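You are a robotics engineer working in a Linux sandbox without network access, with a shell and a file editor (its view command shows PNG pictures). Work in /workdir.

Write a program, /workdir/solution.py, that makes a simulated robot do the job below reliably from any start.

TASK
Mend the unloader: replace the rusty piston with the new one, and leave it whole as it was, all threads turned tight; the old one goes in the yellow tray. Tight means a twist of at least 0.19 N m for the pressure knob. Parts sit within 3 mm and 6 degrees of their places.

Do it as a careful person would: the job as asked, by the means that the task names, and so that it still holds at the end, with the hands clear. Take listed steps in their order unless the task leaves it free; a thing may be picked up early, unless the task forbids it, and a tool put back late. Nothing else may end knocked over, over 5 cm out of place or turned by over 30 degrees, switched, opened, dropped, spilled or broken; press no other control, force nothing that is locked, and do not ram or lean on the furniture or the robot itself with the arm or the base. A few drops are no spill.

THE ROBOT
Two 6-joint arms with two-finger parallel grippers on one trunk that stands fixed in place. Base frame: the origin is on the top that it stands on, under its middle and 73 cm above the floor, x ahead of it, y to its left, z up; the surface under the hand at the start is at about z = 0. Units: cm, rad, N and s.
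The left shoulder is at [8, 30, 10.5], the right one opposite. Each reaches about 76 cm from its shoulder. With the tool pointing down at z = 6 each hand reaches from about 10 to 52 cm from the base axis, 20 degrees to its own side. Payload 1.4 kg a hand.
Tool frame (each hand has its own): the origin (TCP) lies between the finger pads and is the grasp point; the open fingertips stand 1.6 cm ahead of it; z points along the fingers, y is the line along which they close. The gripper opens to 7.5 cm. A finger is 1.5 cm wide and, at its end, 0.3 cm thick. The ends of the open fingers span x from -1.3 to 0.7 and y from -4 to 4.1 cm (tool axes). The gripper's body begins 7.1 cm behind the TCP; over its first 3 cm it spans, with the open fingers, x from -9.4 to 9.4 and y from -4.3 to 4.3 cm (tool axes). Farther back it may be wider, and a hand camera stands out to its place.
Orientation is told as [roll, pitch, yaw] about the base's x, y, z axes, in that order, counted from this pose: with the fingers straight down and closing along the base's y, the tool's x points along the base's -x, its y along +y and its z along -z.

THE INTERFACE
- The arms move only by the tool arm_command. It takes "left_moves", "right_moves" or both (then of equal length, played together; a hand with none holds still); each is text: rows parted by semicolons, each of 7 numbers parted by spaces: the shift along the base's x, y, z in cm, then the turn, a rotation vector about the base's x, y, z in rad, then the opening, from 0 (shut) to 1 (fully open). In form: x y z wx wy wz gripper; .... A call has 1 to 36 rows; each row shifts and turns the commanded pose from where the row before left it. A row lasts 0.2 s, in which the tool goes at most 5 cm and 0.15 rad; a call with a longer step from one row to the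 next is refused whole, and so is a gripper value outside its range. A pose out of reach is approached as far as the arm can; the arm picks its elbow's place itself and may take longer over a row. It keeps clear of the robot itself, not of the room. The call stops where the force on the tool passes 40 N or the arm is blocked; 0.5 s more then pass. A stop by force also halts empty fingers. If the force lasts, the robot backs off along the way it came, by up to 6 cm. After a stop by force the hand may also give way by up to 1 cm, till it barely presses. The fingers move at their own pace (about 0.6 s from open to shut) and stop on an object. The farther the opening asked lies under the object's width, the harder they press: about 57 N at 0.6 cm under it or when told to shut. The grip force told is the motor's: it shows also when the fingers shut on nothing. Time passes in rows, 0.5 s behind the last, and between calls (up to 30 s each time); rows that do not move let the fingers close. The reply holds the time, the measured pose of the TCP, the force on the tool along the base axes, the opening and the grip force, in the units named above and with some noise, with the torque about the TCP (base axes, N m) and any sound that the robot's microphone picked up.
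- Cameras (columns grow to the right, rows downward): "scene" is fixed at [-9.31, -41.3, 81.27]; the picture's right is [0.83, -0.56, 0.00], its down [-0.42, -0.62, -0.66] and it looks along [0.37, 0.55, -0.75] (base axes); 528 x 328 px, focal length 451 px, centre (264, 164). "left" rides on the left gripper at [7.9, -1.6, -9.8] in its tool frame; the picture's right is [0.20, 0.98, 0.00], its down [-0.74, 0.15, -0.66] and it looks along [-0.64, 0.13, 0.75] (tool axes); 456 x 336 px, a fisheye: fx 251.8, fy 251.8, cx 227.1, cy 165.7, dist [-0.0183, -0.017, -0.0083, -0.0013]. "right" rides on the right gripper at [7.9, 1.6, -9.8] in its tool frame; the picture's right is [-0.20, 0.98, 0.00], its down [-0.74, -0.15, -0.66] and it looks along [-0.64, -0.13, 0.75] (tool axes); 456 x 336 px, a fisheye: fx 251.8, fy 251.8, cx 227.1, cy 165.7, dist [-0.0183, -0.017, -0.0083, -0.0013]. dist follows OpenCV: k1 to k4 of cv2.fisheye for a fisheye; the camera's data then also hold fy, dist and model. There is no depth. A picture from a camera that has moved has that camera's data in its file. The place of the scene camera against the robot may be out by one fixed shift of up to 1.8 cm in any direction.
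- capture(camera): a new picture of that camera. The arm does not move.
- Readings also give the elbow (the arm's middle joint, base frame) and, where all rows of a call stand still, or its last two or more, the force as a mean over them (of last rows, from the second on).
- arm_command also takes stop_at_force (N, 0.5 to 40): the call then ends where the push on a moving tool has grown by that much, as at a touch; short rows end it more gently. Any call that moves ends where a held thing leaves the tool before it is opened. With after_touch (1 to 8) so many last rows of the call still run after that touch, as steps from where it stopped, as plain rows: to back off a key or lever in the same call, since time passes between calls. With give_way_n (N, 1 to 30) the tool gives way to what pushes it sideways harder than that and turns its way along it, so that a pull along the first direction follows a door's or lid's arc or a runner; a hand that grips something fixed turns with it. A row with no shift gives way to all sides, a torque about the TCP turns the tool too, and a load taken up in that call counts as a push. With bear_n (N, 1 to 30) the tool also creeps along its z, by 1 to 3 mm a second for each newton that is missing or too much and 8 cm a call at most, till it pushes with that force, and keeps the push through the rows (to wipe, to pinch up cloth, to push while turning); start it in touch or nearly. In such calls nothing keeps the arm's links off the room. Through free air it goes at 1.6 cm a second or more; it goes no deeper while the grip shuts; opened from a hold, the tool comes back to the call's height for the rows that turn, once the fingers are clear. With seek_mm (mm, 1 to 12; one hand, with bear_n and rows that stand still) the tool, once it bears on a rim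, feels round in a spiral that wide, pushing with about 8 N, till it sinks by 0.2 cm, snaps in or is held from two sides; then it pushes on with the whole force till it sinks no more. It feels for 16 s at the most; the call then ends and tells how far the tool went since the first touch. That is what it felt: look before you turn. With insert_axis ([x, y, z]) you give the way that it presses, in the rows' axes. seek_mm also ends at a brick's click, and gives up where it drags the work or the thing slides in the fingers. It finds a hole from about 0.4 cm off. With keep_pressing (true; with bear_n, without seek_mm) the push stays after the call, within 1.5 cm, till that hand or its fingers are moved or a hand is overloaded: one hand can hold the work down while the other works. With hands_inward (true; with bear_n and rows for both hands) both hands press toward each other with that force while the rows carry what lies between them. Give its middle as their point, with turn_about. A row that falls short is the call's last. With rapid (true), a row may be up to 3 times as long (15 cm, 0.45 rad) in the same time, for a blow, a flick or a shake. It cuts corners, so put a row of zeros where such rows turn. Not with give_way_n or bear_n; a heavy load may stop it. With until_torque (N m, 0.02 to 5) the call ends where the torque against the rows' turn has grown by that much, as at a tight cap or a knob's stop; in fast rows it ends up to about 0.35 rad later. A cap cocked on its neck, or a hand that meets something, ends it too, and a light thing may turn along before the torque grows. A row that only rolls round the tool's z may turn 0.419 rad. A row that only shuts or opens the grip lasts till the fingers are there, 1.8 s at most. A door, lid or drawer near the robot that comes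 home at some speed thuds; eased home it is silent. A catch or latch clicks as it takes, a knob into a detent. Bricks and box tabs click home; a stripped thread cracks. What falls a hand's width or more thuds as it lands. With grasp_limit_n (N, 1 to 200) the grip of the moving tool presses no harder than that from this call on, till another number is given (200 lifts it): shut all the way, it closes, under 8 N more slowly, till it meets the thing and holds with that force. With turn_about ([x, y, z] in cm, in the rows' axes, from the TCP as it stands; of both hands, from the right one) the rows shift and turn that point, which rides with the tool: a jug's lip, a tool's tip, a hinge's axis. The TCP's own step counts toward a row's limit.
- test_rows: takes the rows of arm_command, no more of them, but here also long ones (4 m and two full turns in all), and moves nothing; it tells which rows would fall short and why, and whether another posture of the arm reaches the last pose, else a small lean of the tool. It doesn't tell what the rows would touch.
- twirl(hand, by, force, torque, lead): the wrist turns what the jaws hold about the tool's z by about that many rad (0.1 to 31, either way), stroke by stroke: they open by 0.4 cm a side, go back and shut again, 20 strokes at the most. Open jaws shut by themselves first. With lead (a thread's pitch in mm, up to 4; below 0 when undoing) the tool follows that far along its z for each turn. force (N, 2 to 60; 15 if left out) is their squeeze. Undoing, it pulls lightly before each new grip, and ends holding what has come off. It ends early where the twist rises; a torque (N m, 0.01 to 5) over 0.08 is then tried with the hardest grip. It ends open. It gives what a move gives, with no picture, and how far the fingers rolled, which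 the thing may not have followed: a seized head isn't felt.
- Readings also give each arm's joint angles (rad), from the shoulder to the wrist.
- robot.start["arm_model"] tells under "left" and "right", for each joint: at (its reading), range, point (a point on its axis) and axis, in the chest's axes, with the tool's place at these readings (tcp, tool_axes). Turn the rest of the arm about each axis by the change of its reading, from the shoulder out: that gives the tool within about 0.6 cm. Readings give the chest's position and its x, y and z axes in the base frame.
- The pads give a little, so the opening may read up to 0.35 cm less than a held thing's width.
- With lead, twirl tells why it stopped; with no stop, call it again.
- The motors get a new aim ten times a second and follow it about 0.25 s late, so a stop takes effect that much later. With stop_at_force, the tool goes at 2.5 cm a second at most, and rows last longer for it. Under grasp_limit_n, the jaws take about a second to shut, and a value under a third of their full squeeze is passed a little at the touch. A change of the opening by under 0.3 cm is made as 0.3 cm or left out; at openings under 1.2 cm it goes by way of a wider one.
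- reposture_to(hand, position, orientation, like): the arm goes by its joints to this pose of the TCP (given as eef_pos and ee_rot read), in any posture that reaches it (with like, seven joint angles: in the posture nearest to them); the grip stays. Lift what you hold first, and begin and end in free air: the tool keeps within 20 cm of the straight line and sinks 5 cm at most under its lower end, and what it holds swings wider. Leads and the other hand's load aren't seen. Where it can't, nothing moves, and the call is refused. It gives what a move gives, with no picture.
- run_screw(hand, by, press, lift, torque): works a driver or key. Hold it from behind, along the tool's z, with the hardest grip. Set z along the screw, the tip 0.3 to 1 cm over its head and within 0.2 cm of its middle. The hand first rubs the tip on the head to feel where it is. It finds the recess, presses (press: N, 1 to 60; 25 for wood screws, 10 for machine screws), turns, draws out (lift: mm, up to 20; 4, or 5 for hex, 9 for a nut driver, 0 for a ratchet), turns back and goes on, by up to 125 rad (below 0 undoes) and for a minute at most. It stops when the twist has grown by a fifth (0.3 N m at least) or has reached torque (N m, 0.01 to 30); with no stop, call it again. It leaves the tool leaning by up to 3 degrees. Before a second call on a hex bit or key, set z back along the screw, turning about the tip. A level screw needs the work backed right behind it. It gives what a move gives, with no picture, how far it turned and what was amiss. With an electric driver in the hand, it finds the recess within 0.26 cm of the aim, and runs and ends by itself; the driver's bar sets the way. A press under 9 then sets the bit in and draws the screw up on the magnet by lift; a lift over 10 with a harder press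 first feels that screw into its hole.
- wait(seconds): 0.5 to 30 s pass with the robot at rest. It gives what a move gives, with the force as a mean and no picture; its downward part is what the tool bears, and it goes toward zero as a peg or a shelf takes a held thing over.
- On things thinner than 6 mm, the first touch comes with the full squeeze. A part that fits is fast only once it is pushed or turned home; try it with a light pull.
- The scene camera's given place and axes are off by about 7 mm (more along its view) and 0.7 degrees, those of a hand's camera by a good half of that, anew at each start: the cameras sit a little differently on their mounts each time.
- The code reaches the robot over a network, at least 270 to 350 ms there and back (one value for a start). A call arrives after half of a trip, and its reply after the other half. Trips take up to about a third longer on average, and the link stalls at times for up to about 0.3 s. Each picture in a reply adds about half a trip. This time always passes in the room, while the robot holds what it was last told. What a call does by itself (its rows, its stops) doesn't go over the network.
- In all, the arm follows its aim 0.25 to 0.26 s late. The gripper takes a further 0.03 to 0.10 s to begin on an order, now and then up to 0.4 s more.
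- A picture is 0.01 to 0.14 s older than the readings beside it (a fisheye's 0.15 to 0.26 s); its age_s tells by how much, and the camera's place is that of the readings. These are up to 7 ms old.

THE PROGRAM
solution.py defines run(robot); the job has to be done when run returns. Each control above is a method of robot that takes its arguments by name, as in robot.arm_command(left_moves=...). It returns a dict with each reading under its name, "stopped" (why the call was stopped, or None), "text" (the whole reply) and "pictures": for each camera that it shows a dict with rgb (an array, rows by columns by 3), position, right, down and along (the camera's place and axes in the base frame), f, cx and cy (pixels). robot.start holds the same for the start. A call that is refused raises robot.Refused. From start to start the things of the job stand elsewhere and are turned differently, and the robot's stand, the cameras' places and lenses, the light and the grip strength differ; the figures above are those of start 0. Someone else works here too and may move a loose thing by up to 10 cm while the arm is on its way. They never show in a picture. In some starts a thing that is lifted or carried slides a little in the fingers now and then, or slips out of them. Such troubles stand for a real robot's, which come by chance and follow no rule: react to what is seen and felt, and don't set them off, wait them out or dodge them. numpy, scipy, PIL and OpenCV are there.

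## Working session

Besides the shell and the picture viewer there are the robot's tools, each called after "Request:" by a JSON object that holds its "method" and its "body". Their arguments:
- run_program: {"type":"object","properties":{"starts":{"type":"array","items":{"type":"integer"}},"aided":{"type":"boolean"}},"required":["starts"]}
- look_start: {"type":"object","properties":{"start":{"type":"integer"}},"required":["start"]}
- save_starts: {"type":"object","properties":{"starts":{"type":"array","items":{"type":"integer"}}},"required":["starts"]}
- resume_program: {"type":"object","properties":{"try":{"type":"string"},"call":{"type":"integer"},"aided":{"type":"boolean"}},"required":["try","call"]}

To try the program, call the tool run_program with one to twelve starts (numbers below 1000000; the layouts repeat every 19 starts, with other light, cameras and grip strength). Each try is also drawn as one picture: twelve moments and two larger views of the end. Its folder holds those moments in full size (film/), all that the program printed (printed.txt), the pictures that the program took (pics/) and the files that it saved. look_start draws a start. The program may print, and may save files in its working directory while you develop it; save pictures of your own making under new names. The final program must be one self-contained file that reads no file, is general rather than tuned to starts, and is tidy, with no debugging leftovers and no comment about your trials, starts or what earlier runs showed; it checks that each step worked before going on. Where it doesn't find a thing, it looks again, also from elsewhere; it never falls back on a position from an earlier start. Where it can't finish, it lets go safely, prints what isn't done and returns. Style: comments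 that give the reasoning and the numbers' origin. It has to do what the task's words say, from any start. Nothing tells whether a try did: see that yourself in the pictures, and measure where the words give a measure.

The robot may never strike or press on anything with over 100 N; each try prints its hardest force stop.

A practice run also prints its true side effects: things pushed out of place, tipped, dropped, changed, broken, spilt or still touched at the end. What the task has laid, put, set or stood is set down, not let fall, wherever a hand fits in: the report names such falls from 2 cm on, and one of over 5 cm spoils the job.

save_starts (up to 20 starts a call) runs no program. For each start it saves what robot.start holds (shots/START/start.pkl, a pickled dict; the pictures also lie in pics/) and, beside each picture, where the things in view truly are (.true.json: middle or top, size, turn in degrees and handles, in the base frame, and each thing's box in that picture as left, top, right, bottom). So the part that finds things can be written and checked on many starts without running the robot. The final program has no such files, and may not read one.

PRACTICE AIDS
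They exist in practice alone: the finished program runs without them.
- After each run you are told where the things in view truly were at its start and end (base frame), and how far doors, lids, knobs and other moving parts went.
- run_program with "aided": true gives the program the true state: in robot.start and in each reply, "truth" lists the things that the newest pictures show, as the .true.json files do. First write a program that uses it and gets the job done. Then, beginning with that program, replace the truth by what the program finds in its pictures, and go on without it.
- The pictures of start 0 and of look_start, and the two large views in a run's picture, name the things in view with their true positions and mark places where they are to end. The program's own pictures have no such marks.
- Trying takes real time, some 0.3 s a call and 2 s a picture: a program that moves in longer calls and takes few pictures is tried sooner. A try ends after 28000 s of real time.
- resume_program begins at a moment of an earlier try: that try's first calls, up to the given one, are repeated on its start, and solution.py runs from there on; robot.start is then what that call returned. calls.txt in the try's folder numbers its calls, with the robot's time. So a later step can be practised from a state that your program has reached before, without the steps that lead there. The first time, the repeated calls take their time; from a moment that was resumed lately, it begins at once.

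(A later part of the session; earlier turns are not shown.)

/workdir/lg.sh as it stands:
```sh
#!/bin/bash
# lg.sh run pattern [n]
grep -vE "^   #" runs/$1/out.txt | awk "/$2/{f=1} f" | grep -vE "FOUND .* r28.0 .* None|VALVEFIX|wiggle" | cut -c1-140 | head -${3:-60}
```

Request:
{"method": "run_program", "body": {"starts": [227,228,229,230,231,232,233,234,235,236,237,238], "aided": true}}

```text
start 227: the program ran to its end; ended at 776 s after 476 calls; force stops 0; side effects: none; picture: runs/048_start227/film.png
truly, at the start (base frame, cm): new piston middle [32.8, -9.6, 2.2], turned 102.0 degrees; pressure knob middle [34.5, 2.0, 7.4], turned -90.0 degrees; scrap top [22.3, -2.6, 0.4], turned -93.0 degrees; red spray tip middle [37.9, 31.5, 2.1], turned -90.0 degrees; green spray tip middle [42.3, 31.5, 2.1], turned -90.0 degrees; nozzle cone middle [35.5, -28.0, 3.4], turned -90.0 degrees; black spray tip middle [33.5, 31.5, 2.1], turned -90.0 degrees; rotor middle [38.5, -36.0, 1.9], turned -90.0 degrees; white spray tip middle [29.1, 31.5, 2.1], turned -90.0 degrees; gauze filter middle [29.5, -36.0, 1.3], turned -90.0 degrees; yellow spray tip middle [24.7, 31.5, 2.1], turned -90.0 degrees; nozzle inlet body middle [35.5, -47.0, 2.2], turned -90.0 degrees; hour meter middle [23.5, 39.0, 1.3], turned -102.0 degrees; control panel middle [37.0, 51.5, 2.3], turned -90.0 degrees; pressure gauge middle [23.3, 47.0, 1.4], turned -65.0 degrees; leaflet middle [57.6, 6.9, 13.3], turned -94.0 degrees
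truly, at the end (base frame, cm): pressure knob middle [34.5, 2.0, 7.4], turned 88.0 degrees; rusty piston middle [22.2, -2.6, 2.6], turned -157.0 degrees; scrap top [22.3, -2.6, 0.4], turned -93.0 degrees; yellow spray tip middle [24.7, 31.5, 2.1], turned -90.0 degrees; white spray tip middle [29.1, 31.5, 2.1], turned -90.0 degrees; hour meter middle [23.5, 39.0, 1.3], turned -102.0 degrees; gauze filter middle [29.5, -36.0, 1.3], turned -90.0 degrees; black spray tip middle [33.5, 31.5, 2.1], turned -90.0 degrees; nozzle cone middle [35.5, -28.0, 3.4], turned -90.0 degrees; pressure gauge middle [23.3, 47.0, 1.4], turned -65.0 degrees; red spray tip middle [37.9, 31.5, 2.1], turned -90.0 degrees; rotor middle [38.5, -36.0, 1.9], turned -90.0 degrees; green spray tip middle [42.3, 31.5, 2.1], turned -90.0 degrees; soap knob middle [23.8, 53.9, 0.9], turned -130.0 degrees; control panel middle [37.0, 51.5, 2.3], turned -90.0 degrees; rocker unit middle [23.5, 59.5, 1.4], turned -75.0 degrees
['Done: the new piston is in the valve and the rusty one in the tray.', 'END', 'cpu 54 t 775.5 calls 476']

start 228: the program ran to its end; ended at 686 s after 422 calls; force stops 0; side effects: none; picture: runs/048_start228/film.png
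truly, at the start (base frame, cm): new piston middle [38.5, 5.2, 2.2], turned -63.0 degrees; pressure knob middle [29.5, 2.0, 7.4], turned -90.0 degrees; scrap top [16.3, -1.6, 0.4], turned 167.0 degrees; green spray tip middle [37.3, 31.5, 2.1], turned -90.0 degrees; red spray tip middle [32.9, 31.5, 2.1], turned -90.0 degrees; nozzle cone middle [30.5, -28.0, 3.4], turned -90.0 degrees; rotor middle [33.5, -36.0, 1.9], turned -90.0 degrees; black spray tip middle [28.5, 31.5, 2.1], turned -90.0 degrees; white spray tip middle [24.1, 31.5, 2.1], turned -90.0 degrees; gauze filter middle [24.5, -36.0, 1.3], turned -90.0 degrees; yellow spray tip middle [19.7, 31.5, 2.1], turned -90.0 degrees; nozzle inlet body middle [30.5, -47.0, 2.2], turned -90.0 degrees; control panel middle [32.0, 51.5, 2.3], turned -90.0 degrees; leaflet middle [57.9, -47.0, 13.3], turned -90.0 degrees; hour meter middle [18.5, 39.0, 1.3], turned -102.0 degrees; leaflet middle [57.9, 51.5, 13.3], turned -90.0 degrees
truly, at the end (base frame, cm): pressure knob middle [29.5, 2.0, 7.4], turned 107.0 degrees; rusty piston middle [16.3, -1.5, 2.6], turned -103.0 degrees; scrap top [16.3, -1.6, 0.4], turned 167.0 degrees; yellow spray tip middle [19.7, 31.5, 2.1], turned -90.0 degrees; white spray tip middle [24.1, 31.5, 2.1], turned -90.0 degrees; gauze filter middle [24.5, -36.0, 1.3], turned -90.0 degrees; black spray tip middle [28.5, 31.5, 2.1], turned -90.0 degrees; hour meter middle [18.5, 39.0, 1.3], turned -102.0 degrees; nozzle cone middle [30.5, -28.0, 3.4], turned -90.0 degrees; red spray tip middle [32.9, 31.5, 2.1], turned -90.0 degrees; rotor middle [33.5, -36.0, 1.9], turned -90.0 degrees; pressure gauge middle [18.3, 47.0, 1.4], turned -65.0 degrees; green spray tip middle [37.3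, 31.5, 2.1], turned -90.0 degrees; nozzle inlet body middle [30.5, -47.0, 2.2], turned -90.0 degrees; control panel middle [32.0, 51.5, 2.3], turned -90.0 degrees; yellow tray middle [16.3, -1.6, 1.1], turned 167.0 degrees
['Done: the new piston is in the valve and the rusty one in the tray.', 'END', 'cpu 49 t 685.5 calls 422']

start 229: the program ran to its end; ended at 874 s after 503 calls; force stops 0; side effects: none; picture: runs/048_start229/film.png
truly, at the start (base frame, cm): new piston middle [26.3, -2.5, 2.2], turned 46.0 degrees; pressure knob middle [34.5, 2.0, 7.4], turned -90.0 degrees; scrap top [34.5, -13.8, 0.4], turned -59.0 degrees; red spray tip middle [37.9, 31.5, 2.1], turned -90.0 degrees; green spray tip middle [42.3, 31.5, 2.1], turned -90.0 degrees; nozzle cone middle [35.5, -28.0, 3.4], turned -90.0 degrees; black spray tip middle [33.5, 31.5, 2.1], turned -90.0 degrees; rotor middle [38.5, -36.0, 1.9], turned -90.0 degrees; white spray tip middle [29.1, 31.5, 2.1], turned -90.0 degrees; gauze filter middle [29.5, -36.0, 1.3], turned -90.0 degrees; yellow spray tip middle [24.7, 31.5, 2.1], turned -90.0 degrees; yellow tray middle [34.5, -13.8, 1.1], turned -59.0 degrees; nozzle inlet body middle [35.5, -47.0, 2.2], turned -90.0 degrees; hour meter middle [23.5, 39.0, 1.3], turned -102.0 degrees; control panel middle [37.0, 51.5, 2.3], turned -90.0 degrees; pressure gauge middle [23.3, 47.0, 1.4], turned -65.0 degrees
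truly, at the end (base frame, cm): pressure knob middle [34.5, 2.0, 7.4], turned 76.0 degrees; rusty piston middle [32.6, -11.7, 2.6], turned 163.0 degrees; scrap top [34.5, -13.8, 0.4], turned -59.0 degrees; yellow spray tip middle [24.7, 31.5, 2.1], turned -90.0 degrees; white spray tip middle [29.1, 31.5, 2.1], turned -90.0 degrees; hour meter middle [23.5, 39.0, 1.3], turned -102.0 degrees; gauze filter middle [29.5, -36.0, 1.3], turned -90.0 degrees; black spray tip middle [33.5, 31.5, 2.1], turned -90.0 degrees; nozzle cone middle [35.5, -28.0, 3.4], turned -90.0 degrees; red spray tip middle [37.9, 31.5, 2.1], turned -90.0 degrees; rotor middle [38.5, -36.0, 1.9], turned -90.0 degrees; green spray tip middle [42.3, 31.5, 2.1], turned -90.0 degrees; nozzle inlet body middle [35.5, -47.0, 2.2], turned -90.0 degrees; soap knob middle [23.8, 53.9, 0.9], turned -130.0 degrees; control panel middle [37.0, 51.5, 2.3], turned -90.0 degrees; yellow tray middle [34.5, -13.8, 1.1], turned -59.0 degrees
['Done: the new piston is in the valve and the rusty one in the tray.', 'END', 'cpu 161 t 874.3 calls 503']

start 230: the program ran to its end; ended at 790 s after 508 calls; force stops 0; side effects: none; picture: runs/048_start230/film.png
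truly, at the start (base frame, cm): new piston middle [19.6, 20.4, 2.2], turned 55.0 degrees; pressure knob middle [34.5, 7.0, 7.4], turned -90.0 degrees; rotor middle [38.5, -31.0, 1.9], turned -90.0 degrees; red spray tip middle [37.9, 36.5, 2.1], turned -90.0 degrees; green spray tip middle [42.3, 36.5, 2.1], turned -90.0 degrees; nozzle cone middle [35.5, -23.0, 3.4], turned -90.0 degrees; black spray tip middle [33.5, 36.5, 2.1], turned -90.0 degrees; gauze filter middle [29.5, -31.0, 1.3], turned -90.0 degrees; white spray tip middle [29.1, 36.5, 2.1], turned -90.0 degrees; nozzle inlet body middle [35.5, -42.0, 2.2], turned -90.0 degrees; yellow spray tip middle [24.7, 36.5, 2.1], turned -90.0 degrees; hour meter middle [23.5, 44.0, 1.3], turned -102.0 degrees; leaflet middle [62.9, -42.0, 13.3], turned -90.0 degrees; control panel middle [37.0, 56.5, 2.3], turned -90.0 degrees; leaflet middle [57.5, 6.8, 13.3], turned -86.0 degrees; pressure gauge middle [23.3, 52.0, 1.4], turned -65.0 degrees
truly, at the end (base frame, cm): pressure knob middle [34.5, 7.0, 7.4], turned 59.0 degrees; rusty piston middle [24.5, -6.4, 2.6], turned -166.0 degrees; scrap top [24.4, -5.8, 0.4], turned -85.0 degrees; yellow spray tip middle [24.7, 36.5, 2.1], turned -90.0 degrees; white spray tip middle [29.1, 36.5, 2.1], turned -90.0 degrees; gauze filter middle [29.5, -31.0, 1.3], turned -90.0 degrees; hour meter middle [23.5, 44.0, 1.3], turned -102.0 degrees; black spray tip middle [33.5, 36.5, 2.1], turned -90.0 degrees; red spray tip middle [37.9, 36.5, 2.1], turned -90.0 degrees; nozzle cone middle [35.5, -23.0, 3.4], turned -90.0 degrees; nozzle inlet body middle [35.5, -42.0, 2.2], turned -90.0 degrees; rotor middle [38.5, -31.0, 1.9], turned -90.0 degrees; pressure gauge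 middle [23.3, 52.0, 1.4], turned -65.0 degrees; green spray tip middle [42.3, 36.5, 2.1], turned -90.0 degrees; soap knob middle [23.8, 58.9, 0.9], turned -130.0 degrees; control panel middle [37.0, 56.5, 2.3], turned -90.0 degrees
['Done: the new piston is in the valve and the rusty one in the tray.', 'END', 'cpu 83 t 790.0 calls 508']

start 231: the program ran to its end; ended at 652 s after 421 calls; force stops 0; side effects: none; picture: runs/048_start231/film.png
truly, at the start (base frame, cm): new piston middle [29.6, -9.5, 2.2], turned 134.0 degrees; pressure knob middle [34.5, 2.0, 7.4], turned -90.0 degrees; scrap top [19.3, 7.3, 0.4], turned 152.0 degrees; red spray tip middle [37.9, 31.5, 2.1], turned -90.0 degrees; green spray tip middle [42.3, 31.5, 2.1], turned -90.0 degrees; black spray tip middle [33.5, 31.5, 2.1], turned -90.0 degrees; nozzle cone middle [35.5, -28.0, 3.4], turned -90.0 degrees; rotor middle [38.5, -36.0, 1.9], turned -90.0 degrees; white spray tip middle [29.1, 31.5, 2.1], turned -90.0 degrees; gauze filter middle [29.5, -36.0, 1.3], turned -90.0 degrees; yellow spray tip middle [24.7, 31.5, 2.1], turned -90.0 degrees; hour meter middle [23.5, 39.0, 1.3], turned -102.0 degrees; nozzle inlet body middle [35.5, -47.0, 2.2], turned -90.0 degrees; control panel middle [37.0, 51.5, 2.3], turned -90.0 degrees; pressure gauge middle [23.3, 47.0, 1.4], turned -65.0 degrees; leaflet middle [52.3, 7.2, 13.3], turned -90.0 degrees
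truly, at the end (base frame, cm): pressure knob middle [34.5, 2.0, 7.4], turned 146.0 degrees; rusty piston middle [19.4, 7.7, 2.6], turned -88.0 degrees; scrap top [19.3, 7.3, 0.4], turned 152.0 degrees; yellow spray tip middle [24.7, 31.5, 2.1], turned -90.0 degrees; white spray tip middle [29.1, 31.5, 2.1], turned -90.0 degrees; hour meter middle [23.5, 39.0, 1.3], turned -102.0 degrees; gauze filter middle [29.5, -36.0, 1.3], turned -90.0 degrees; black spray tip middle [33.5, 31.5, 2.1], turned -90.0 degrees; nozzle cone middle [35.5, -28.0, 3.4], turned -90.0 degrees; pressure gauge middle [23.3, 47.0, 1.4], turned -65.0 degrees; red spray tip middle [37.9, 31.5, 2.1], turned -90.0 degrees; rotor middle [38.5, -36.0, 1.9], turned -90.0 degrees; green spray tip middle [42.3, 31.5, 2.1], turned -90.0 degrees; nozzle inlet body middle [35.5, -47.0, 2.2], turned -90.0 degrees; soap knob middle [23.8, 53.9, 0.9], turned -130.0 degrees; control panel middle [37.0, 51.5, 2.3], turned -90.0 degrees
['Done: the new piston is in the valve and the rusty one in the tray.', 'END', 'cpu 50 t 651.6 calls 421']

start 232: the program ran to its end; ended at 751 s after 476 calls; force stops 0; side effects: none; picture: runs/048_start232/film.png
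truly, at the start (base frame, cm): new piston middle [40.4, 13.9, 2.2], turned -53.0 degrees; pressure knob middle [34.5, -3.0, 7.4], turned -90.0 degrees; scrap top [22.7, -19.6, 0.4], turned -128.0 degrees; red spray tip middle [37.9, 26.5, 2.1], turned -90.0 degrees; green spray tip middle [42.3, 26.5, 2.1], turned -90.0 degrees; nozzle cone middle [35.5, -33.0, 3.4], turned -90.0 degrees; black spray tip middle [33.5, 26.5, 2.1], turned -90.0 degrees; white spray tip middle [29.1, 26.5, 2.1], turned -90.0 degrees; rotor middle [38.5, -41.0, 1.9], turned -90.0 degrees; yellow spray tip middle [24.7, 26.5, 2.1], turned -90.0 degrees; gauze filter middle [29.5, -41.0, 1.3], turned -90.0 degrees; control panel middle [37.0, 46.5, 2.3], turned -90.0 degrees; hour meter middle [23.5, 34.0, 1.3], turned -102.0 degrees; pressure gauge middle [23.3, 42.0, 1.4], turned -65.0 degrees; yellow tray middle [22.7, -19.6, 1.1], turned -128.0 degrees; nozzle inlet body middle [35.5, -52.0, 2.2], turned -90.0 degrees
truly, at the end (base frame, cm): new piston middle [34.5, -3.0, 5.2], turned -126.0 degrees; piston guide middle [34.5, -3.0, 5.9], turned -91.0 degrees; blue spring middle [34.6, -3.0, 8.1], turned 142.0 degrees; pressure knob middle [34.5, -3.0, 7.4], turned -79.0 degrees; rusty piston middle [22.9, -20.1, 2.6], turned -103.0 degrees; scrap top [22.7, -19.6, 0.4], turned -128.0 degrees; hour meter middle [23.5, 34.0, 1.3], turned -102.0 degrees; yellow spray tip middle [24.7, 26.5, 2.1], turned -90.0 degrees; pressure gauge middle [23.3, 42.0, 1.4], turned -65.0 degrees; gauze filter middle [29.5, -41.0, 1.3], turned -90.0 degrees; nozzle cone middle [35.5, -33.0, 3.4], turned -90.0 degrees; black spray tip middle [33.5, 26.5, 2.1], turned -90.0 degrees; yellow tray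 middle [22.7, -19.6, 1.1], turned -128.0 degrees; soap knob middle [23.8, 48.9, 0.9], turned -130.0 degrees; rotor middle [38.5, -41.0, 1.9], turned -90.0 degrees; control panel middle [37.0, 46.5, 2.3], turned -90.0 degrees
['Done: the new piston is in the valve and the rusty one in the tray.', 'END', 'cpu 51 t 750.4 calls 476']

start 233: the program ran to its end; ended at 620 s after 382 calls; force stops 0; side effects: none; picture: runs/048_start233/film.png
truly, at the start (base frame, cm): new piston middle [23.0, 24.1, 2.2], turned -2.0 degrees; pressure knob middle [19.5, 12.0, 7.4], turned -90.0 degrees; scrap top [17.2, -4.7, 0.4], turned -97.0 degrees; green spray tip middle [27.3, 41.5, 2.1], turned -90.0 degrees; leaflet middle [47.9, -37.0, 13.3], turned -90.0 degrees; red spray tip middle [22.9, 41.5, 2.1], turned -90.0 degrees; rotor middle [23.5, -26.0, 1.9], turned -90.0 degrees; leaflet middle [38.5, 13.0, 13.3], turned -91.0 degrees; black spray tip middle [18.5, 41.5, 2.1], turned -90.0 degrees; nozzle cone middle [20.5, -18.0, 3.4], turned -90.0 degrees; white spray tip middle [14.1, 41.5, 2.1], turned -90.0 degrees; nozzle inlet body middle [20.5, -37.0, 2.2], turned -90.0 degrees; yellow tray middle [17.2, -4.7, 1.1], turned -97.0 degrees; hour meter middle [8.5, 49.0, 1.3], turned -102.0 degrees; control panel middle [22.0, 61.5, 2.3], turned -90.0 degrees; leaflet middle [47.9, 61.5, 13.3], turned -90.0 degrees
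truly, at the end (base frame, cm): pressure knob middle [19.5, 12.0, 7.4], turned 116.0 degrees; rusty piston middle [17.7, -5.0, 2.6], turned -60.0 degrees; scrap top [17.2, -4.7, 0.4], turned -97.0 degrees; nozzle inlet body middle [20.5, -37.0, 2.2], turned -90.0 degrees; black spray tip middle [18.5, 41.5, 2.1], turned -90.0 degrees; red spray tip middle [22.9, 41.5, 2.1], turned -90.0 degrees; rotor middle [23.5, -26.0, 1.9], turned -90.0 degrees; white spray tip middle [14.1, 41.5, 2.1], turned -90.0 degrees; green spray tip middle [27.3, 41.5, 2.1], turned -90.0 degrees; gauze filter middle [14.5, -26.0, 1.3], turned -90.0 degrees; nozzle cone middle [20.5, -18.0, 3.4], turned -90.0 degrees; leaflet middle [38.5, 13.0, 13.3], turned -91.0 degrees; leaflet middle [47.9, -37.0, 13.3], turned -90.0 degrees; pressure gauge middle [8.3, 57.0, 1.4], turned -65.0 degrees; control panel middle [22.0, 61.5, 2.3], turned -90.0 degrees; yellow tray middle [17.2, -4.7, 1.1], turned -97.0 degrees
['Done: the new piston is in the valve and the rusty one in the tray.', 'END', 'cpu 38 t 620.3 calls 382']

start 234: the program ran to its end; ended at 671 s after 410 calls; force stops 0; side effects: none; picture: runs/048_start234/film.png
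truly, at the start (base frame, cm): new piston middle [19.8, 8.7, 2.2], turned 161.0 degrees; pressure knob middle [29.5, -3.0, 7.4], turned -90.0 degrees; scrap top [15.1, -5.1, 0.4], turned -130.0 degrees; green spray tip middle [37.3, 26.5, 2.1], turned -90.0 degrees; red spray tip middle [32.9, 26.5, 2.1], turned -90.0 degrees; nozzle cone middle [30.5, -33.0, 3.4], turned -90.0 degrees; black spray tip middle [28.5, 26.5, 2.1], turned -90.0 degrees; rotor middle [33.5, -41.0, 1.9], turned -90.0 degrees; white spray tip middle [24.1, 26.5, 2.1], turned -90.0 degrees; control panel middle [32.0, 46.5, 2.3], turned -90.0 degrees; gauze filter middle [24.5, -41.0, 1.3], turned -90.0 degrees; yellow spray tip middle [19.7, 26.5, 2.1], turned -90.0 degrees; hour meter middle [18.5, 34.0, 1.3], turned -102.0 degrees; leaflet middle [57.9, 46.5, 13.3], turned -90.0 degrees; nozzle inlet body middle [30.5, -52.0, 2.2], turned -90.0 degrees; pressure gauge middle [18.3, 42.0, 1.4], turned -65.0 degrees
truly, at the end (base frame, cm): new piston middle [29.5, -3.0, 5.2], turned 136.0 degrees; pressure knob middle [29.5, -3.0, 7.4], turned -122.0 degrees; rusty piston middle [15.2, -5.4, 2.6], turned -163.0 degrees; scrap top [15.1, -5.1, 0.4], turned -130.0 degrees; hour meter middle [18.5, 34.0, 1.3], turned -102.0 degrees; yellow spray tip middle [19.7, 26.5, 2.1], turned -90.0 degrees; white spray tip middle [24.1, 26.5, 2.1], turned -90.0 degrees; nozzle cone middle [30.5, -33.0, 3.4], turned -90.0 degrees; black spray tip middle [28.5, 26.5, 2.1], turned -90.0 degrees; pressure gauge middle [18.3, 42.0, 1.4], turned -65.0 degrees; gauze filter middle [24.5, -41.0, 1.3], turned -90.0 degrees; red spray tip middle [32.9, 26.5, 2.1], turned -90.0 degrees; rotor middle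 [33.5, -41.0, 1.9], turned -90.0 degrees; control panel middle [32.0, 46.5, 2.3], turned -90.0 degrees; soap knob middle [18.8, 48.9, 0.9], turned -130.0 degrees; green spray tip middle [37.3, 26.5, 2.1], turned -90.0 degrees
['Done: the new piston is in the valve and the rusty one in the tray.', 'END', 'cpu 33 t 670.5 calls 410']

start 235: the program ran to its end; ended at 674 s after 398 calls; force stops 0; side effects: none; picture: runs/048_start235/film.png
truly, at the start (base frame, cm): new piston middle [28.5, 26.9, 2.2], turned -143.0 degrees; pressure knob middle [29.5, 12.0, 7.4], turned -90.0 degrees; scrap top [38.0, 17.6, 0.4], turned 14.0 degrees; rotor middle [33.5, -26.0, 1.9], turned -90.0 degrees; green spray tip middle [37.3, 41.5, 2.1], turned -90.0 degrees; nozzle inlet body middle [30.5, -37.0, 2.2], turned -90.0 degrees; yellow tray middle [38.0, 17.6, 1.1], turned 14.0 degrees; red spray tip middle [32.9, 41.5, 2.1], turned -90.0 degrees; nozzle cone middle [30.5, -18.0, 3.4], turned -90.0 degrees; black spray tip middle [28.5, 41.5, 2.1], turned -90.0 degrees; gauze filter middle [24.5, -26.0, 1.3], turned -90.0 degrees; leaflet middle [57.9, -37.0, 13.3], turned -90.0 degrees; white spray tip middle [24.1, 41.5, 2.1], turned -90.0 degrees; leaflet middle [56.2, 14.5, 13.3], turned -90.0 degrees; yellow spray tip middle [19.7, 41.5, 2.1], turned -90.0 degrees; hour meter middle [18.5, 49.0, 1.3], turned -102.0 degrees
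truly, at the end (base frame, cm): pressure knob middle [29.5, 12.0, 7.4], turned 84.0 degrees; rusty piston middle [39.1, 17.5, 2.6], turned -47.0 degrees; scrap top [38.0, 17.6, 0.4], turned 14.0 degrees; yellow spray tip middle [19.7, 41.5, 2.1], turned -90.0 degrees; white spray tip middle [24.1, 41.5, 2.1], turned -90.0 degrees; gauze filter middle [24.5, -26.0, 1.3], turned -90.0 degrees; black spray tip middle [28.5, 41.5, 2.1], turned -90.0 degrees; nozzle inlet body middle [30.5, -37.0, 2.2], turned -90.0 degrees; red spray tip middle [32.9, 41.5, 2.1], turned -90.0 degrees; rotor middle [33.5, -26.0, 1.9], turned -90.0 degrees; hour meter middle [18.5, 49.0, 1.3], turned -102.0 degrees; nozzle cone middle [30.5, -18.0, 3.4], turned -90.0 degrees; green spray tip middle [37.3, 41.5, 2.1], turned -90.0 degrees; yellow tray middle [38.0, 17.6, 1.1], turned 14.0 degrees; pressure gauge middle [18.3, 57.0, 1.4], turned -65.0 degrees; control panel middle [32.0, 61.5, 2.3], turned -90.0 degrees
['Done: the new piston is in the valve and the rusty one in the tray.', 'END', 'cpu 76 t 673.4 calls 398']

start 236: the program ran to its end; ended at 2004 s after 725 calls; force stops 0; side effects: none; picture: runs/048_start236/film.png
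truly, at the start (base frame, cm): new piston middle [37.0, -9.5, 2.2], turned 72.0 degrees; pressure knob middle [29.5, -3.0, 7.4], turned -90.0 degrees; scrap top [20.1, -16.1, 0.4], turned -68.0 degrees; green spray tip middle [37.3, 26.5, 2.1], turned -90.0 degrees; red spray tip middle [32.9, 26.5, 2.1], turned -90.0 degrees; nozzle cone middle [30.5, -33.0, 3.4], turned -90.0 degrees; black spray tip middle [28.5, 26.5, 2.1], turned -90.0 degrees; rotor middle [33.5, -41.0, 1.9], turned -90.0 degrees; white spray tip middle [24.1, 26.5, 2.1], turned -90.0 degrees; control panel middle [32.0, 46.5, 2.3], turned -90.0 degrees; gauze filter middle [24.5, -41.0, 1.3], turned -90.0 degrees; leaflet middle [57.9, 46.5, 13.3], turned -90.0 degrees; nozzle inlet body middle [30.5, -52.0, 2.2], turned -90.0 degrees; yellow tray middle [20.1, -16.1, 1.1], turned -68.0 degrees; pressure gauge middle [18.3, 42.0, 1.4], turned -65.0 degrees; leaflet middle [57.9, -52.0, 13.3], turned -90.0 degrees
truly, at the end (base frame, cm): new piston middle [37.0, -9.5, 2.2], turned 72.0 degrees; piston guide middle [33.9, -16.0, 1.1], turned -80.0 degrees; blue spring middle [20.5, 4.3, 1.6], turned -73.0 degrees; pressure knob middle [19.2, -3.1, 3.0], turned -161.0 degrees; rusty piston middle [29.5, -3.0, 5.2], turned -90.0 degrees; scrap top [18.7, -15.5, 0.4], turned -71.0 degrees; yellow tray middle [18.7, -15.5, 1.1], turned -71.0 degrees; white spray tip middle [24.1, 26.5, 2.1], turned -90.0 degrees; black spray tip middle [28.5, 26.5, 2.1], turned -90.0 degrees; nozzle cone middle [30.5, -33.0, 3.4], turned -90.0 degrees; control panel middle [32.0, 46.5, 2.3], turned -90.0 degrees; leaflet middle [51.1, -3.2, 13.3], turned -87.0 degrees; gauze filter middle [24.5, -41.0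, 1.3], turned -90.0 degrees; leaflet middle [57.9, 46.5, 13.3], turned -90.0 degrees
['RuntimeError: CAP', '', 'cpu 686 t 2003.0 calls 724']

start 237: the program ran to its end; ended at 668 s after 399 calls; force stops 0; side effects: none; picture: runs/048_start237/film.png
truly, at the start (base frame, cm): new piston middle [30.1, 21.5, 2.2], turned -157.0 degrees; pressure knob middle [29.5, 7.0, 7.4], turned -90.0 degrees; scrap top [19.4, -1.7, 0.4], turned -155.0 degrees; rotor middle [33.5, -31.0, 1.9], turned -90.0 degrees; black spray tip middle [28.5, 36.5, 2.1], turned -90.0 degrees; red spray tip middle [32.9, 36.5, 2.1], turned -90.0 degrees; white spray tip middle [24.1, 36.5, 2.1], turned -90.0 degrees; green spray tip middle [37.3, 36.5, 2.1], turned -90.0 degrees; nozzle cone middle [30.5, -23.0, 3.4], turned -90.0 degrees; yellow spray tip middle [19.7, 36.5, 2.1], turned -90.0 degrees; nozzle inlet body middle [30.5, -42.0, 2.2], turned -90.0 degrees; gauze filter middle [24.5, -31.0, 1.3], turned -90.0 degrees; leaflet middle [57.9, -42.0, 13.3], turned -90.0 degrees; hour meter middle [18.5, 44.0, 1.3], turned -102.0 degrees; pressure gauge middle [18.3, 52.0, 1.4], turned -65.0 degrees; control panel middle [32.0, 56.5, 2.3], turned -90.0 degrees
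truly, at the end (base frame, cm): pressure knob middle [29.5, 7.0, 7.4], turned 99.0 degrees; rusty piston middle [19.5, -1.7, 2.6], turned -118.0 degrees; scrap top [19.4, -1.7, 0.4], turned -155.0 degrees; yellow spray tip middle [19.7, 36.5, 2.1], turned -90.0 degrees; white spray tip middle [24.1, 36.5, 2.1], turned -90.0 degrees; gauze filter middle [24.5, -31.0, 1.3], turned -90.0 degrees; black spray tip middle [28.5, 36.5, 2.1], turned -90.0 degrees; red spray tip middle [32.9, 36.5, 2.1], turned -90.0 degrees; hour meter middle [18.5, 44.0, 1.3], turned -102.0 degrees; nozzle cone middle [30.5, -23.0, 3.4], turned -90.0 degrees; rotor middle [33.5, -31.0, 1.9], turned -90.0 degrees; nozzle inlet body middle [30.5, -42.0, 2.2], turned -90.0 degrees; green spray tip middle [37.3, 36.5, 2.1], turned -90.0 degrees; pressure gauge middle [18.3, 52.0, 1.4], turned -65.0 degrees; control panel middle [32.0, 56.5, 2.3], turned -90.0 degrees; soap knob middle [18.8, 58.9, 0.9], turned -130.0 degrees
['Done: the new piston is in the valve and the rusty one in the tray.', 'END', 'cpu 63 t 668.0 calls 399']

start 238: the program ran to its end; ended at 664 s after 433 calls; force stops 0; side effects: none; picture: runs/048_start238/film.png
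truly, at the start (base frame, cm): new piston middle [40.1, -10.4, 2.2], turned 129.0 degrees; pressure knob middle [34.5, 2.0, 7.4], turned -90.0 degrees; scrap top [20.7, 13.9, 0.4], turned 5.0 degrees; red spray tip middle [37.9, 31.5, 2.1], turned -90.0 degrees; green spray tip middle [42.3, 31.5, 2.1], turned -90.0 degrees; nozzle cone middle [35.5, -28.0, 3.4], turned -90.0 degrees; black spray tip middle [33.5, 31.5, 2.1], turned -90.0 degrees; rotor middle [38.5, -36.0, 1.9], turned -90.0 degrees; white spray tip middle [29.1, 31.5, 2.1], turned -90.0 degrees; gauze filter middle [29.5, -36.0, 1.3], turned -90.0 degrees; yellow spray tip middle [24.7, 31.5, 2.1], turned -90.0 degrees; nozzle inlet body middle [35.5, -47.0, 2.2], turned -90.0 degrees; hour meter middle [23.5, 39.0, 1.3], turned -102.0 degrees; control panel middle [37.0, 51.5, 2.3], turned -90.0 degrees; pressure gauge middle [23.3, 47.0, 1.4], turned -65.0 degrees; yellow tray middle [20.7, 13.9, 1.1], turned 5.0 degrees
truly, at the end (base frame, cm): pressure knob middle [34.5, 2.0, 7.4], turned -150.0 degrees; rusty piston middle [20.5, 14.1, 2.6], turned -77.0 degrees; scrap top [20.7, 13.9, 0.4], turned 5.0 degrees; yellow spray tip middle [24.7, 31.5, 2.1], turned -90.0 degrees; white spray tip middle [29.1, 31.5, 2.1], turned -90.0 degrees; gauze filter middle [29.5, -36.0, 1.3], turned -90.0 degrees; black spray tip middle [33.5, 31.5, 2.1], turned -90.0 degrees; nozzle cone middle [35.5, -28.0, 3.4], turned -90.0 degrees; red spray tip middle [37.9, 31.5, 2.1], turned -90.0 degrees; rotor middle [38.5, -36.0, 1.9], turned -90.0 degrees; nozzle inlet body middle [35.5, -47.0, 2.2], turned -90.0 degrees; green spray tip middle [42.3, 31.5, 2.1], turned -90.0 degrees; yellow tray middle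 [20.7, 13.9, 1.1], turned 5.0 degrees; control panel middle [37.0, 51.5, 2.3], turned -90.0 degrees; leaflet middle [62.9, -47.0, 13.3], turned -90.0 degrees
['Done: the new piston is in the valve and the rusty one in the tray.', 'END', 'cpu 36 t 663.8 calls 433']
```

```bash
cd /workdir; grep -h "DROP" runs/048_start*/out.txt | awk '{print $2,$3}' | sort | uniq -c; grep BENCH runs/048_start236/out.txt; ./lg.sh 048_start236 "DROP .* guide" 110
```

```text
      2 lifting knob
      3 lifting rusty
      4 lifting spring
      4 moving guide
      5 moving knob
      2 moving new
      1 moving rusty
      3 moving spring
  BENCH valve [29.41 -2.38  0.  ] 0.01 main right leaflet [41.61 -2.38  0.  ] [1.   0.06 0.  ] tray (array([ 20.  , -15.89,   0.  ]), 116)
```

```bash
cd /workdir && grep -n "DROP" runs/048_start236/out.txt; grep -vE "^   #|VALVEFIX|wiggle|FOUND .* r28.0 .* None" runs/048_start236/out.txt | cut -c1-140 | sed -n 5,130p
```

```text
79:  DROP lifting knob 9 of 10
174:  DROP lifting rusty piston 5 of 7
> rest right #23 t35.7
  CAL left 6 of 6 dq [-0.88  0.08 -0.11 -2.99 -0.1   1.09] shift [-2.01  0.34  0.13] mount [ 0.14  0.26 -0.19]
> locate_tray  #41 t71.6
  FOUND new piston #41 r35.0 0.28 (array([36.97, -8.82,  2.07]), 0)
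  FOUND new piston #41 r35.0 0.44 (array([36.96, -8.68,  2.08]), 0)
  FOUND new piston #41 r35.0 0.37 (array([36.82, -8.89,  2.17]), 0)
  FOUND new piston #41 r35.0 0.40 (array([37.09, -8.77,  2.06]), 0)
  FOUND new piston #41 r35.0 0.54 (array([37.06, -8.79,  1.94]), 0)
  FOUND new piston #41 r35.0 0.43 (array([37.04, -8.61,  2.13]), 0)
> locate new piston #41 t71.6
  PART new piston #41 [-0.16 -0.09  0.21] tilt 0 believed 0 same at [37.06 -8.79  1.94]
  BENCH valve [29.41 -2.38  0.  ] 0.01 main right leaflet [41.61 -2.38  0.  ] [1.   0.06 0.  ] tray (array([ 20.  , -15.89,   0.  ]), 116)
  LEAFLET err 0.3 3.0 3
  TRAY err [-0.01 -0.41] 4.310432411557144
> bring knob bench #41 t71.6
> take_from_valve knob #41 t71.6
> rest left #41 t71.6
> unscrew right #44 t92.0
  DROP lifting knob 9 of 10
The knob was dropped on purpose.
> recover knob #84 t187.0
> seek_in_valve knob #85 t188.3
  INVALVE knob #88 0.88 [0.  0.  4.8]
> take_from_valve knob #88 t191.0
> unscrew right #90 t199.5
  HELD knob #97 true-believed (tool axes) [0.08 0.04 0.  ] tilt 0 believed 0.1
> park right knob #97 t210.7
  SPOT knob (array([18.91, -2.38,  0.  ]), np.float64(-0.0)) pitch -0.00
  HELD knob #105 true-believed (tool axes) [-0.05 -0.11  0.17] tilt 0 believed 0.2
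  FOUND knob #113 r2.0 0.86 (array([18.98, -2.35,  3.09]), 0)
  PART knob #113 [ 0.13 -0.13 -0.11] tilt 0 believed 0 same at [18.98 -2.35  3.09]
> bring spring bench #113 t232.1
> take_from_valve spring #113 t232.1
  HELD spring #123 true-believed (tool axes) [-0.02 -0.09 -0.05] tilt 0 believed 0.5
> park right spring #123 t245.1
  SPOT spring (array([20.41,  4.97,  0.  ]), np.float64(-0.0)) pitch 0.00
  HELD spring #131 true-believed (tool axes) [ 0.04 -0.14  0.13] tilt 1 believed 0.4
  FOUND spring #139 r2.0 0.94 (array([20.25,  4.91,  1.61]), 0)
  PART spring #139 [ 0.16  0.   -0.14] tilt 0 believed 0 same at [20.25  4.91  1.61]
> bring guide bench #139 t262.6
> take_from_valve guide #139 t262.6
  HELD guide #147 true-believed (tool axes) [ 0.08 -0.02 -0.  ] tilt 0 believed 0.2
> park right guide #147 t273.2
  SPOT guide (array([ 33.91, -15.62,   0.  ]), np.float64(0.6)) pitch 0.00
  HELD guide #155 true-believed (tool axes) [-0.04  0.24 -0.16] tilt 1 believed 0.2
  FOUND guide #164 r2.0 0.97 (array([ 33.87, -15.52,   0.95]), 0)
  PART guide #164 [-0.07  0.14  0.11] tilt 0 believed 0 same at [ 33.87 -15.52   0.95]
> bring rusty piston tray #164 t292.4
> take_from_valve rusty piston #164 t292.4
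  DROP lifting rusty piston 5 of 7
The rusty piston was dropped on purpose.
> recover rusty piston #176 t308.7
> seek_in_valve rusty piston #177 t309.9
  INVALVE rusty piston #180 0.37 [-0.07 -0.3   5.6 ]
> locate rusty piston #180 t312.4
  FOUND rusty piston #183 r28.0 0.54 (array([ 16.18, -11.84,   0.8 ]), 95)
  FOUND rusty piston #216 r28.0 0.72 (array([ 25.09, -10.35,   0.84]), 95)
  PART rusty piston #241 [4.3  8.02 4.36] tilt 0 believed 95 same at [ 25.09 -10.35   0.84]
  GRASP rusty piston right spin 1.17 pitch 0.7 op 4.4
> take_from_bench rusty piston #242 t513.0
  FOUND rusty piston #244 r3.5 0.50 None
  FOUND rusty piston #244 r12.0 0.50 None
The rusty piston is not where it was.
> recover rusty piston #244 t521.4
> locate rusty piston #245 t525.9
  FOUND rusty piston #269 r28.0 0.63 (array([ 24.98, -10.  ,   0.83]), 95)
  FOUND rusty piston #278 r28.0 0.67 (array([ 25.35, -11.1 ,   0.71]), 95)
  PART rusty piston #305 [4.04 8.76 4.49] tilt 0 believed 95 same at [ 25.35 -11.1    0.71]
  GRASP rusty piston right spin -2.09 pitch 0.0 op 4.4
> take_from_bench rusty piston #306 t714.1
  FOUND rusty piston #308 r3.5 0.50 None
  PART rusty piston #308 [4.04 8.76 4.49] tilt 0 believed 95 same at [ 25.35 -11.1    0.71]
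  FOUND rusty piston #310 r3.5 0.50 None
  PART rusty piston #310 [4.04 8.76 4.49] tilt 0 believed 95 same at [ 25.35 -11.1    0.71]
  FOUND rusty piston #313 r3.5 0.50 None
  PART rusty piston #313 [4.04 8.76 4.49] tilt 0 believed 95 same at [ 25.35 -11.1    0.71]
The rusty piston is not between the fingers.
> recover rusty piston #319 t739.4
> locate rusty piston #321 t742.8
  FOUND rusty piston #345 r28.0 0.57 (array([23.83, -9.25,  0.76]), 95)
  FOUND rusty piston #354 r28.0 0.65 (array([ 24.96, -11.54,   1.21]), 95)
  FOUND rusty piston #379 r28.0 0.72 (array([ 24.72, -10.31,   1.29]), 95)
  PART rusty piston #382 [0 0 0] unseen tilt None believed 95 same at [ 24.72 -10.31   1.29]
  GRASP rusty piston right spin 0.96 pitch 0.7 op 4.4
> take_from_bench rusty piston #383 t942.2
  FOUND rusty piston #385 r3.5 0.50 None
  PART rusty piston #385 [0 0 0] unseen tilt None believed 95 same at [ 24.72 -10.31   1.29]
The rusty piston is not between the fingers.
> recover rusty piston #392 t963.4
> locate rusty piston #394 t966.7
  FOUND rusty piston #436 r28.0 0.70 (array([ 25.51, -12.12,   0.78]), 95)
  PART rusty piston #454 [0 0 0] unseen tilt None believed 95 same at [ 25.51 -12.12   0.78]
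  GRASP rusty piston right spin -1.97 pitch 0.0 op 4.4
> take_from_bench rusty piston #455 t1156.4
  FOUND rusty piston #457 r3.5 0.50 None
  FOUND rusty piston #457 r12.0 0.50 None
The rusty piston is not where it was.
> recover rusty piston #457 t1165.3
> locate rusty piston #458 t1169.9
  FOUND rusty piston #482 r28.0 0.60 (array([23.  , -7.36,  1.22]), 95)
  FOUND rusty piston #491 r28.0 0.59 (array([ 26.32, -16.62,   1.24]), 95)
  FOUND rusty piston #515 r28.0 0.69 (array([24.99, -9.75,  1.09]), 95)
  PART rusty piston #518 [0 0 0] unseen tilt None believed 95 same at [24.99 -9.75  1.09]
  GRASP rusty piston right spin -2.18 pitch 0.0 op 4.4
> take_from_bench rusty piston #519 t1361.4
  FOUND rusty piston #521 r3.5 0.50 None
  FOUND rusty piston #521 r12.0 0.50 None
The rusty piston is not where it was.
> recover rusty piston #521 t1373.1
> locate rusty piston #522 t1377.7
  FOUND rusty piston #552 r28.0 0.70 (array([ 25.21, -11.02,   0.83]), 95)
  FOUND rusty piston #582 r28.0 0.67 (array([ 25.17, -10.71,   0.72]), 95)
  PART rusty piston #582 [4.21 8.59 4.38] tilt 0 believed 95 same at [ 25.21 -11.02   0.83]
  GRASP rusty piston right spin -2.01 pitch 0.0 op 4.4
> take_from_bench rusty piston #583 t1570.8
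  FOUND rusty piston #585 r3.5 0.50 None
  PART rusty piston #585 [4.21 8.59 4.38] tilt 0 believed 95 same at [ 25.21 -11.02   0.83]
  FOUND rusty piston #587 r3.5 0.50 None
  PART rusty piston #587 [4.21 8.59 4.38] tilt 0 believed 95 same at [ 25.21 -11.02   0.83]
  FOUND rusty piston #589 r3.5 0.50 None
  PART rusty piston #589 [4.21 8.59 4.38] tilt 0 believed 95 same at [ 25.21 -11.02   0.83]
The rusty piston is not between the fingers.
> recover rusty piston #595 t1594.7
> locate rusty piston #597 t1598.1
  FOUND rusty piston #606 r28.0 0.69 (array([18.9 , -9.38,  0.86]), 95)
  FOUND rusty piston #621 r28.0 0.70 (array([ 24.51, -11.15,   0.75]), 95)
```

```bash
cd /workdir && cat pv.py | head -40; python pv.py 048_start236:180 048_start236:216 048_start236:278 048_start236:379 047_start216:192 048_start236:606
```

```text
"""pv.py run:n ... -> montage of logged views"""
from ds import *
import sys,functools
@functools.cache
def LL(r): return {s.n:s for s in load(glob.glob(f'runs/*{r}')[-1] if '/' not in r else r)}
if __name__=='__main__':
    ims=[]
    for a in sys.argv[1:]:
        r,n=a.split(':'); s=LL(r)[int(n)]; im=np.ascontiguousarray(s.pic['rgb'][:,20:436]).astype(np.uint8); cv2.putText(im,a,(2,12),0,.45,(0,255,0),1); ims.append(im)
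    show(ims,3)
```

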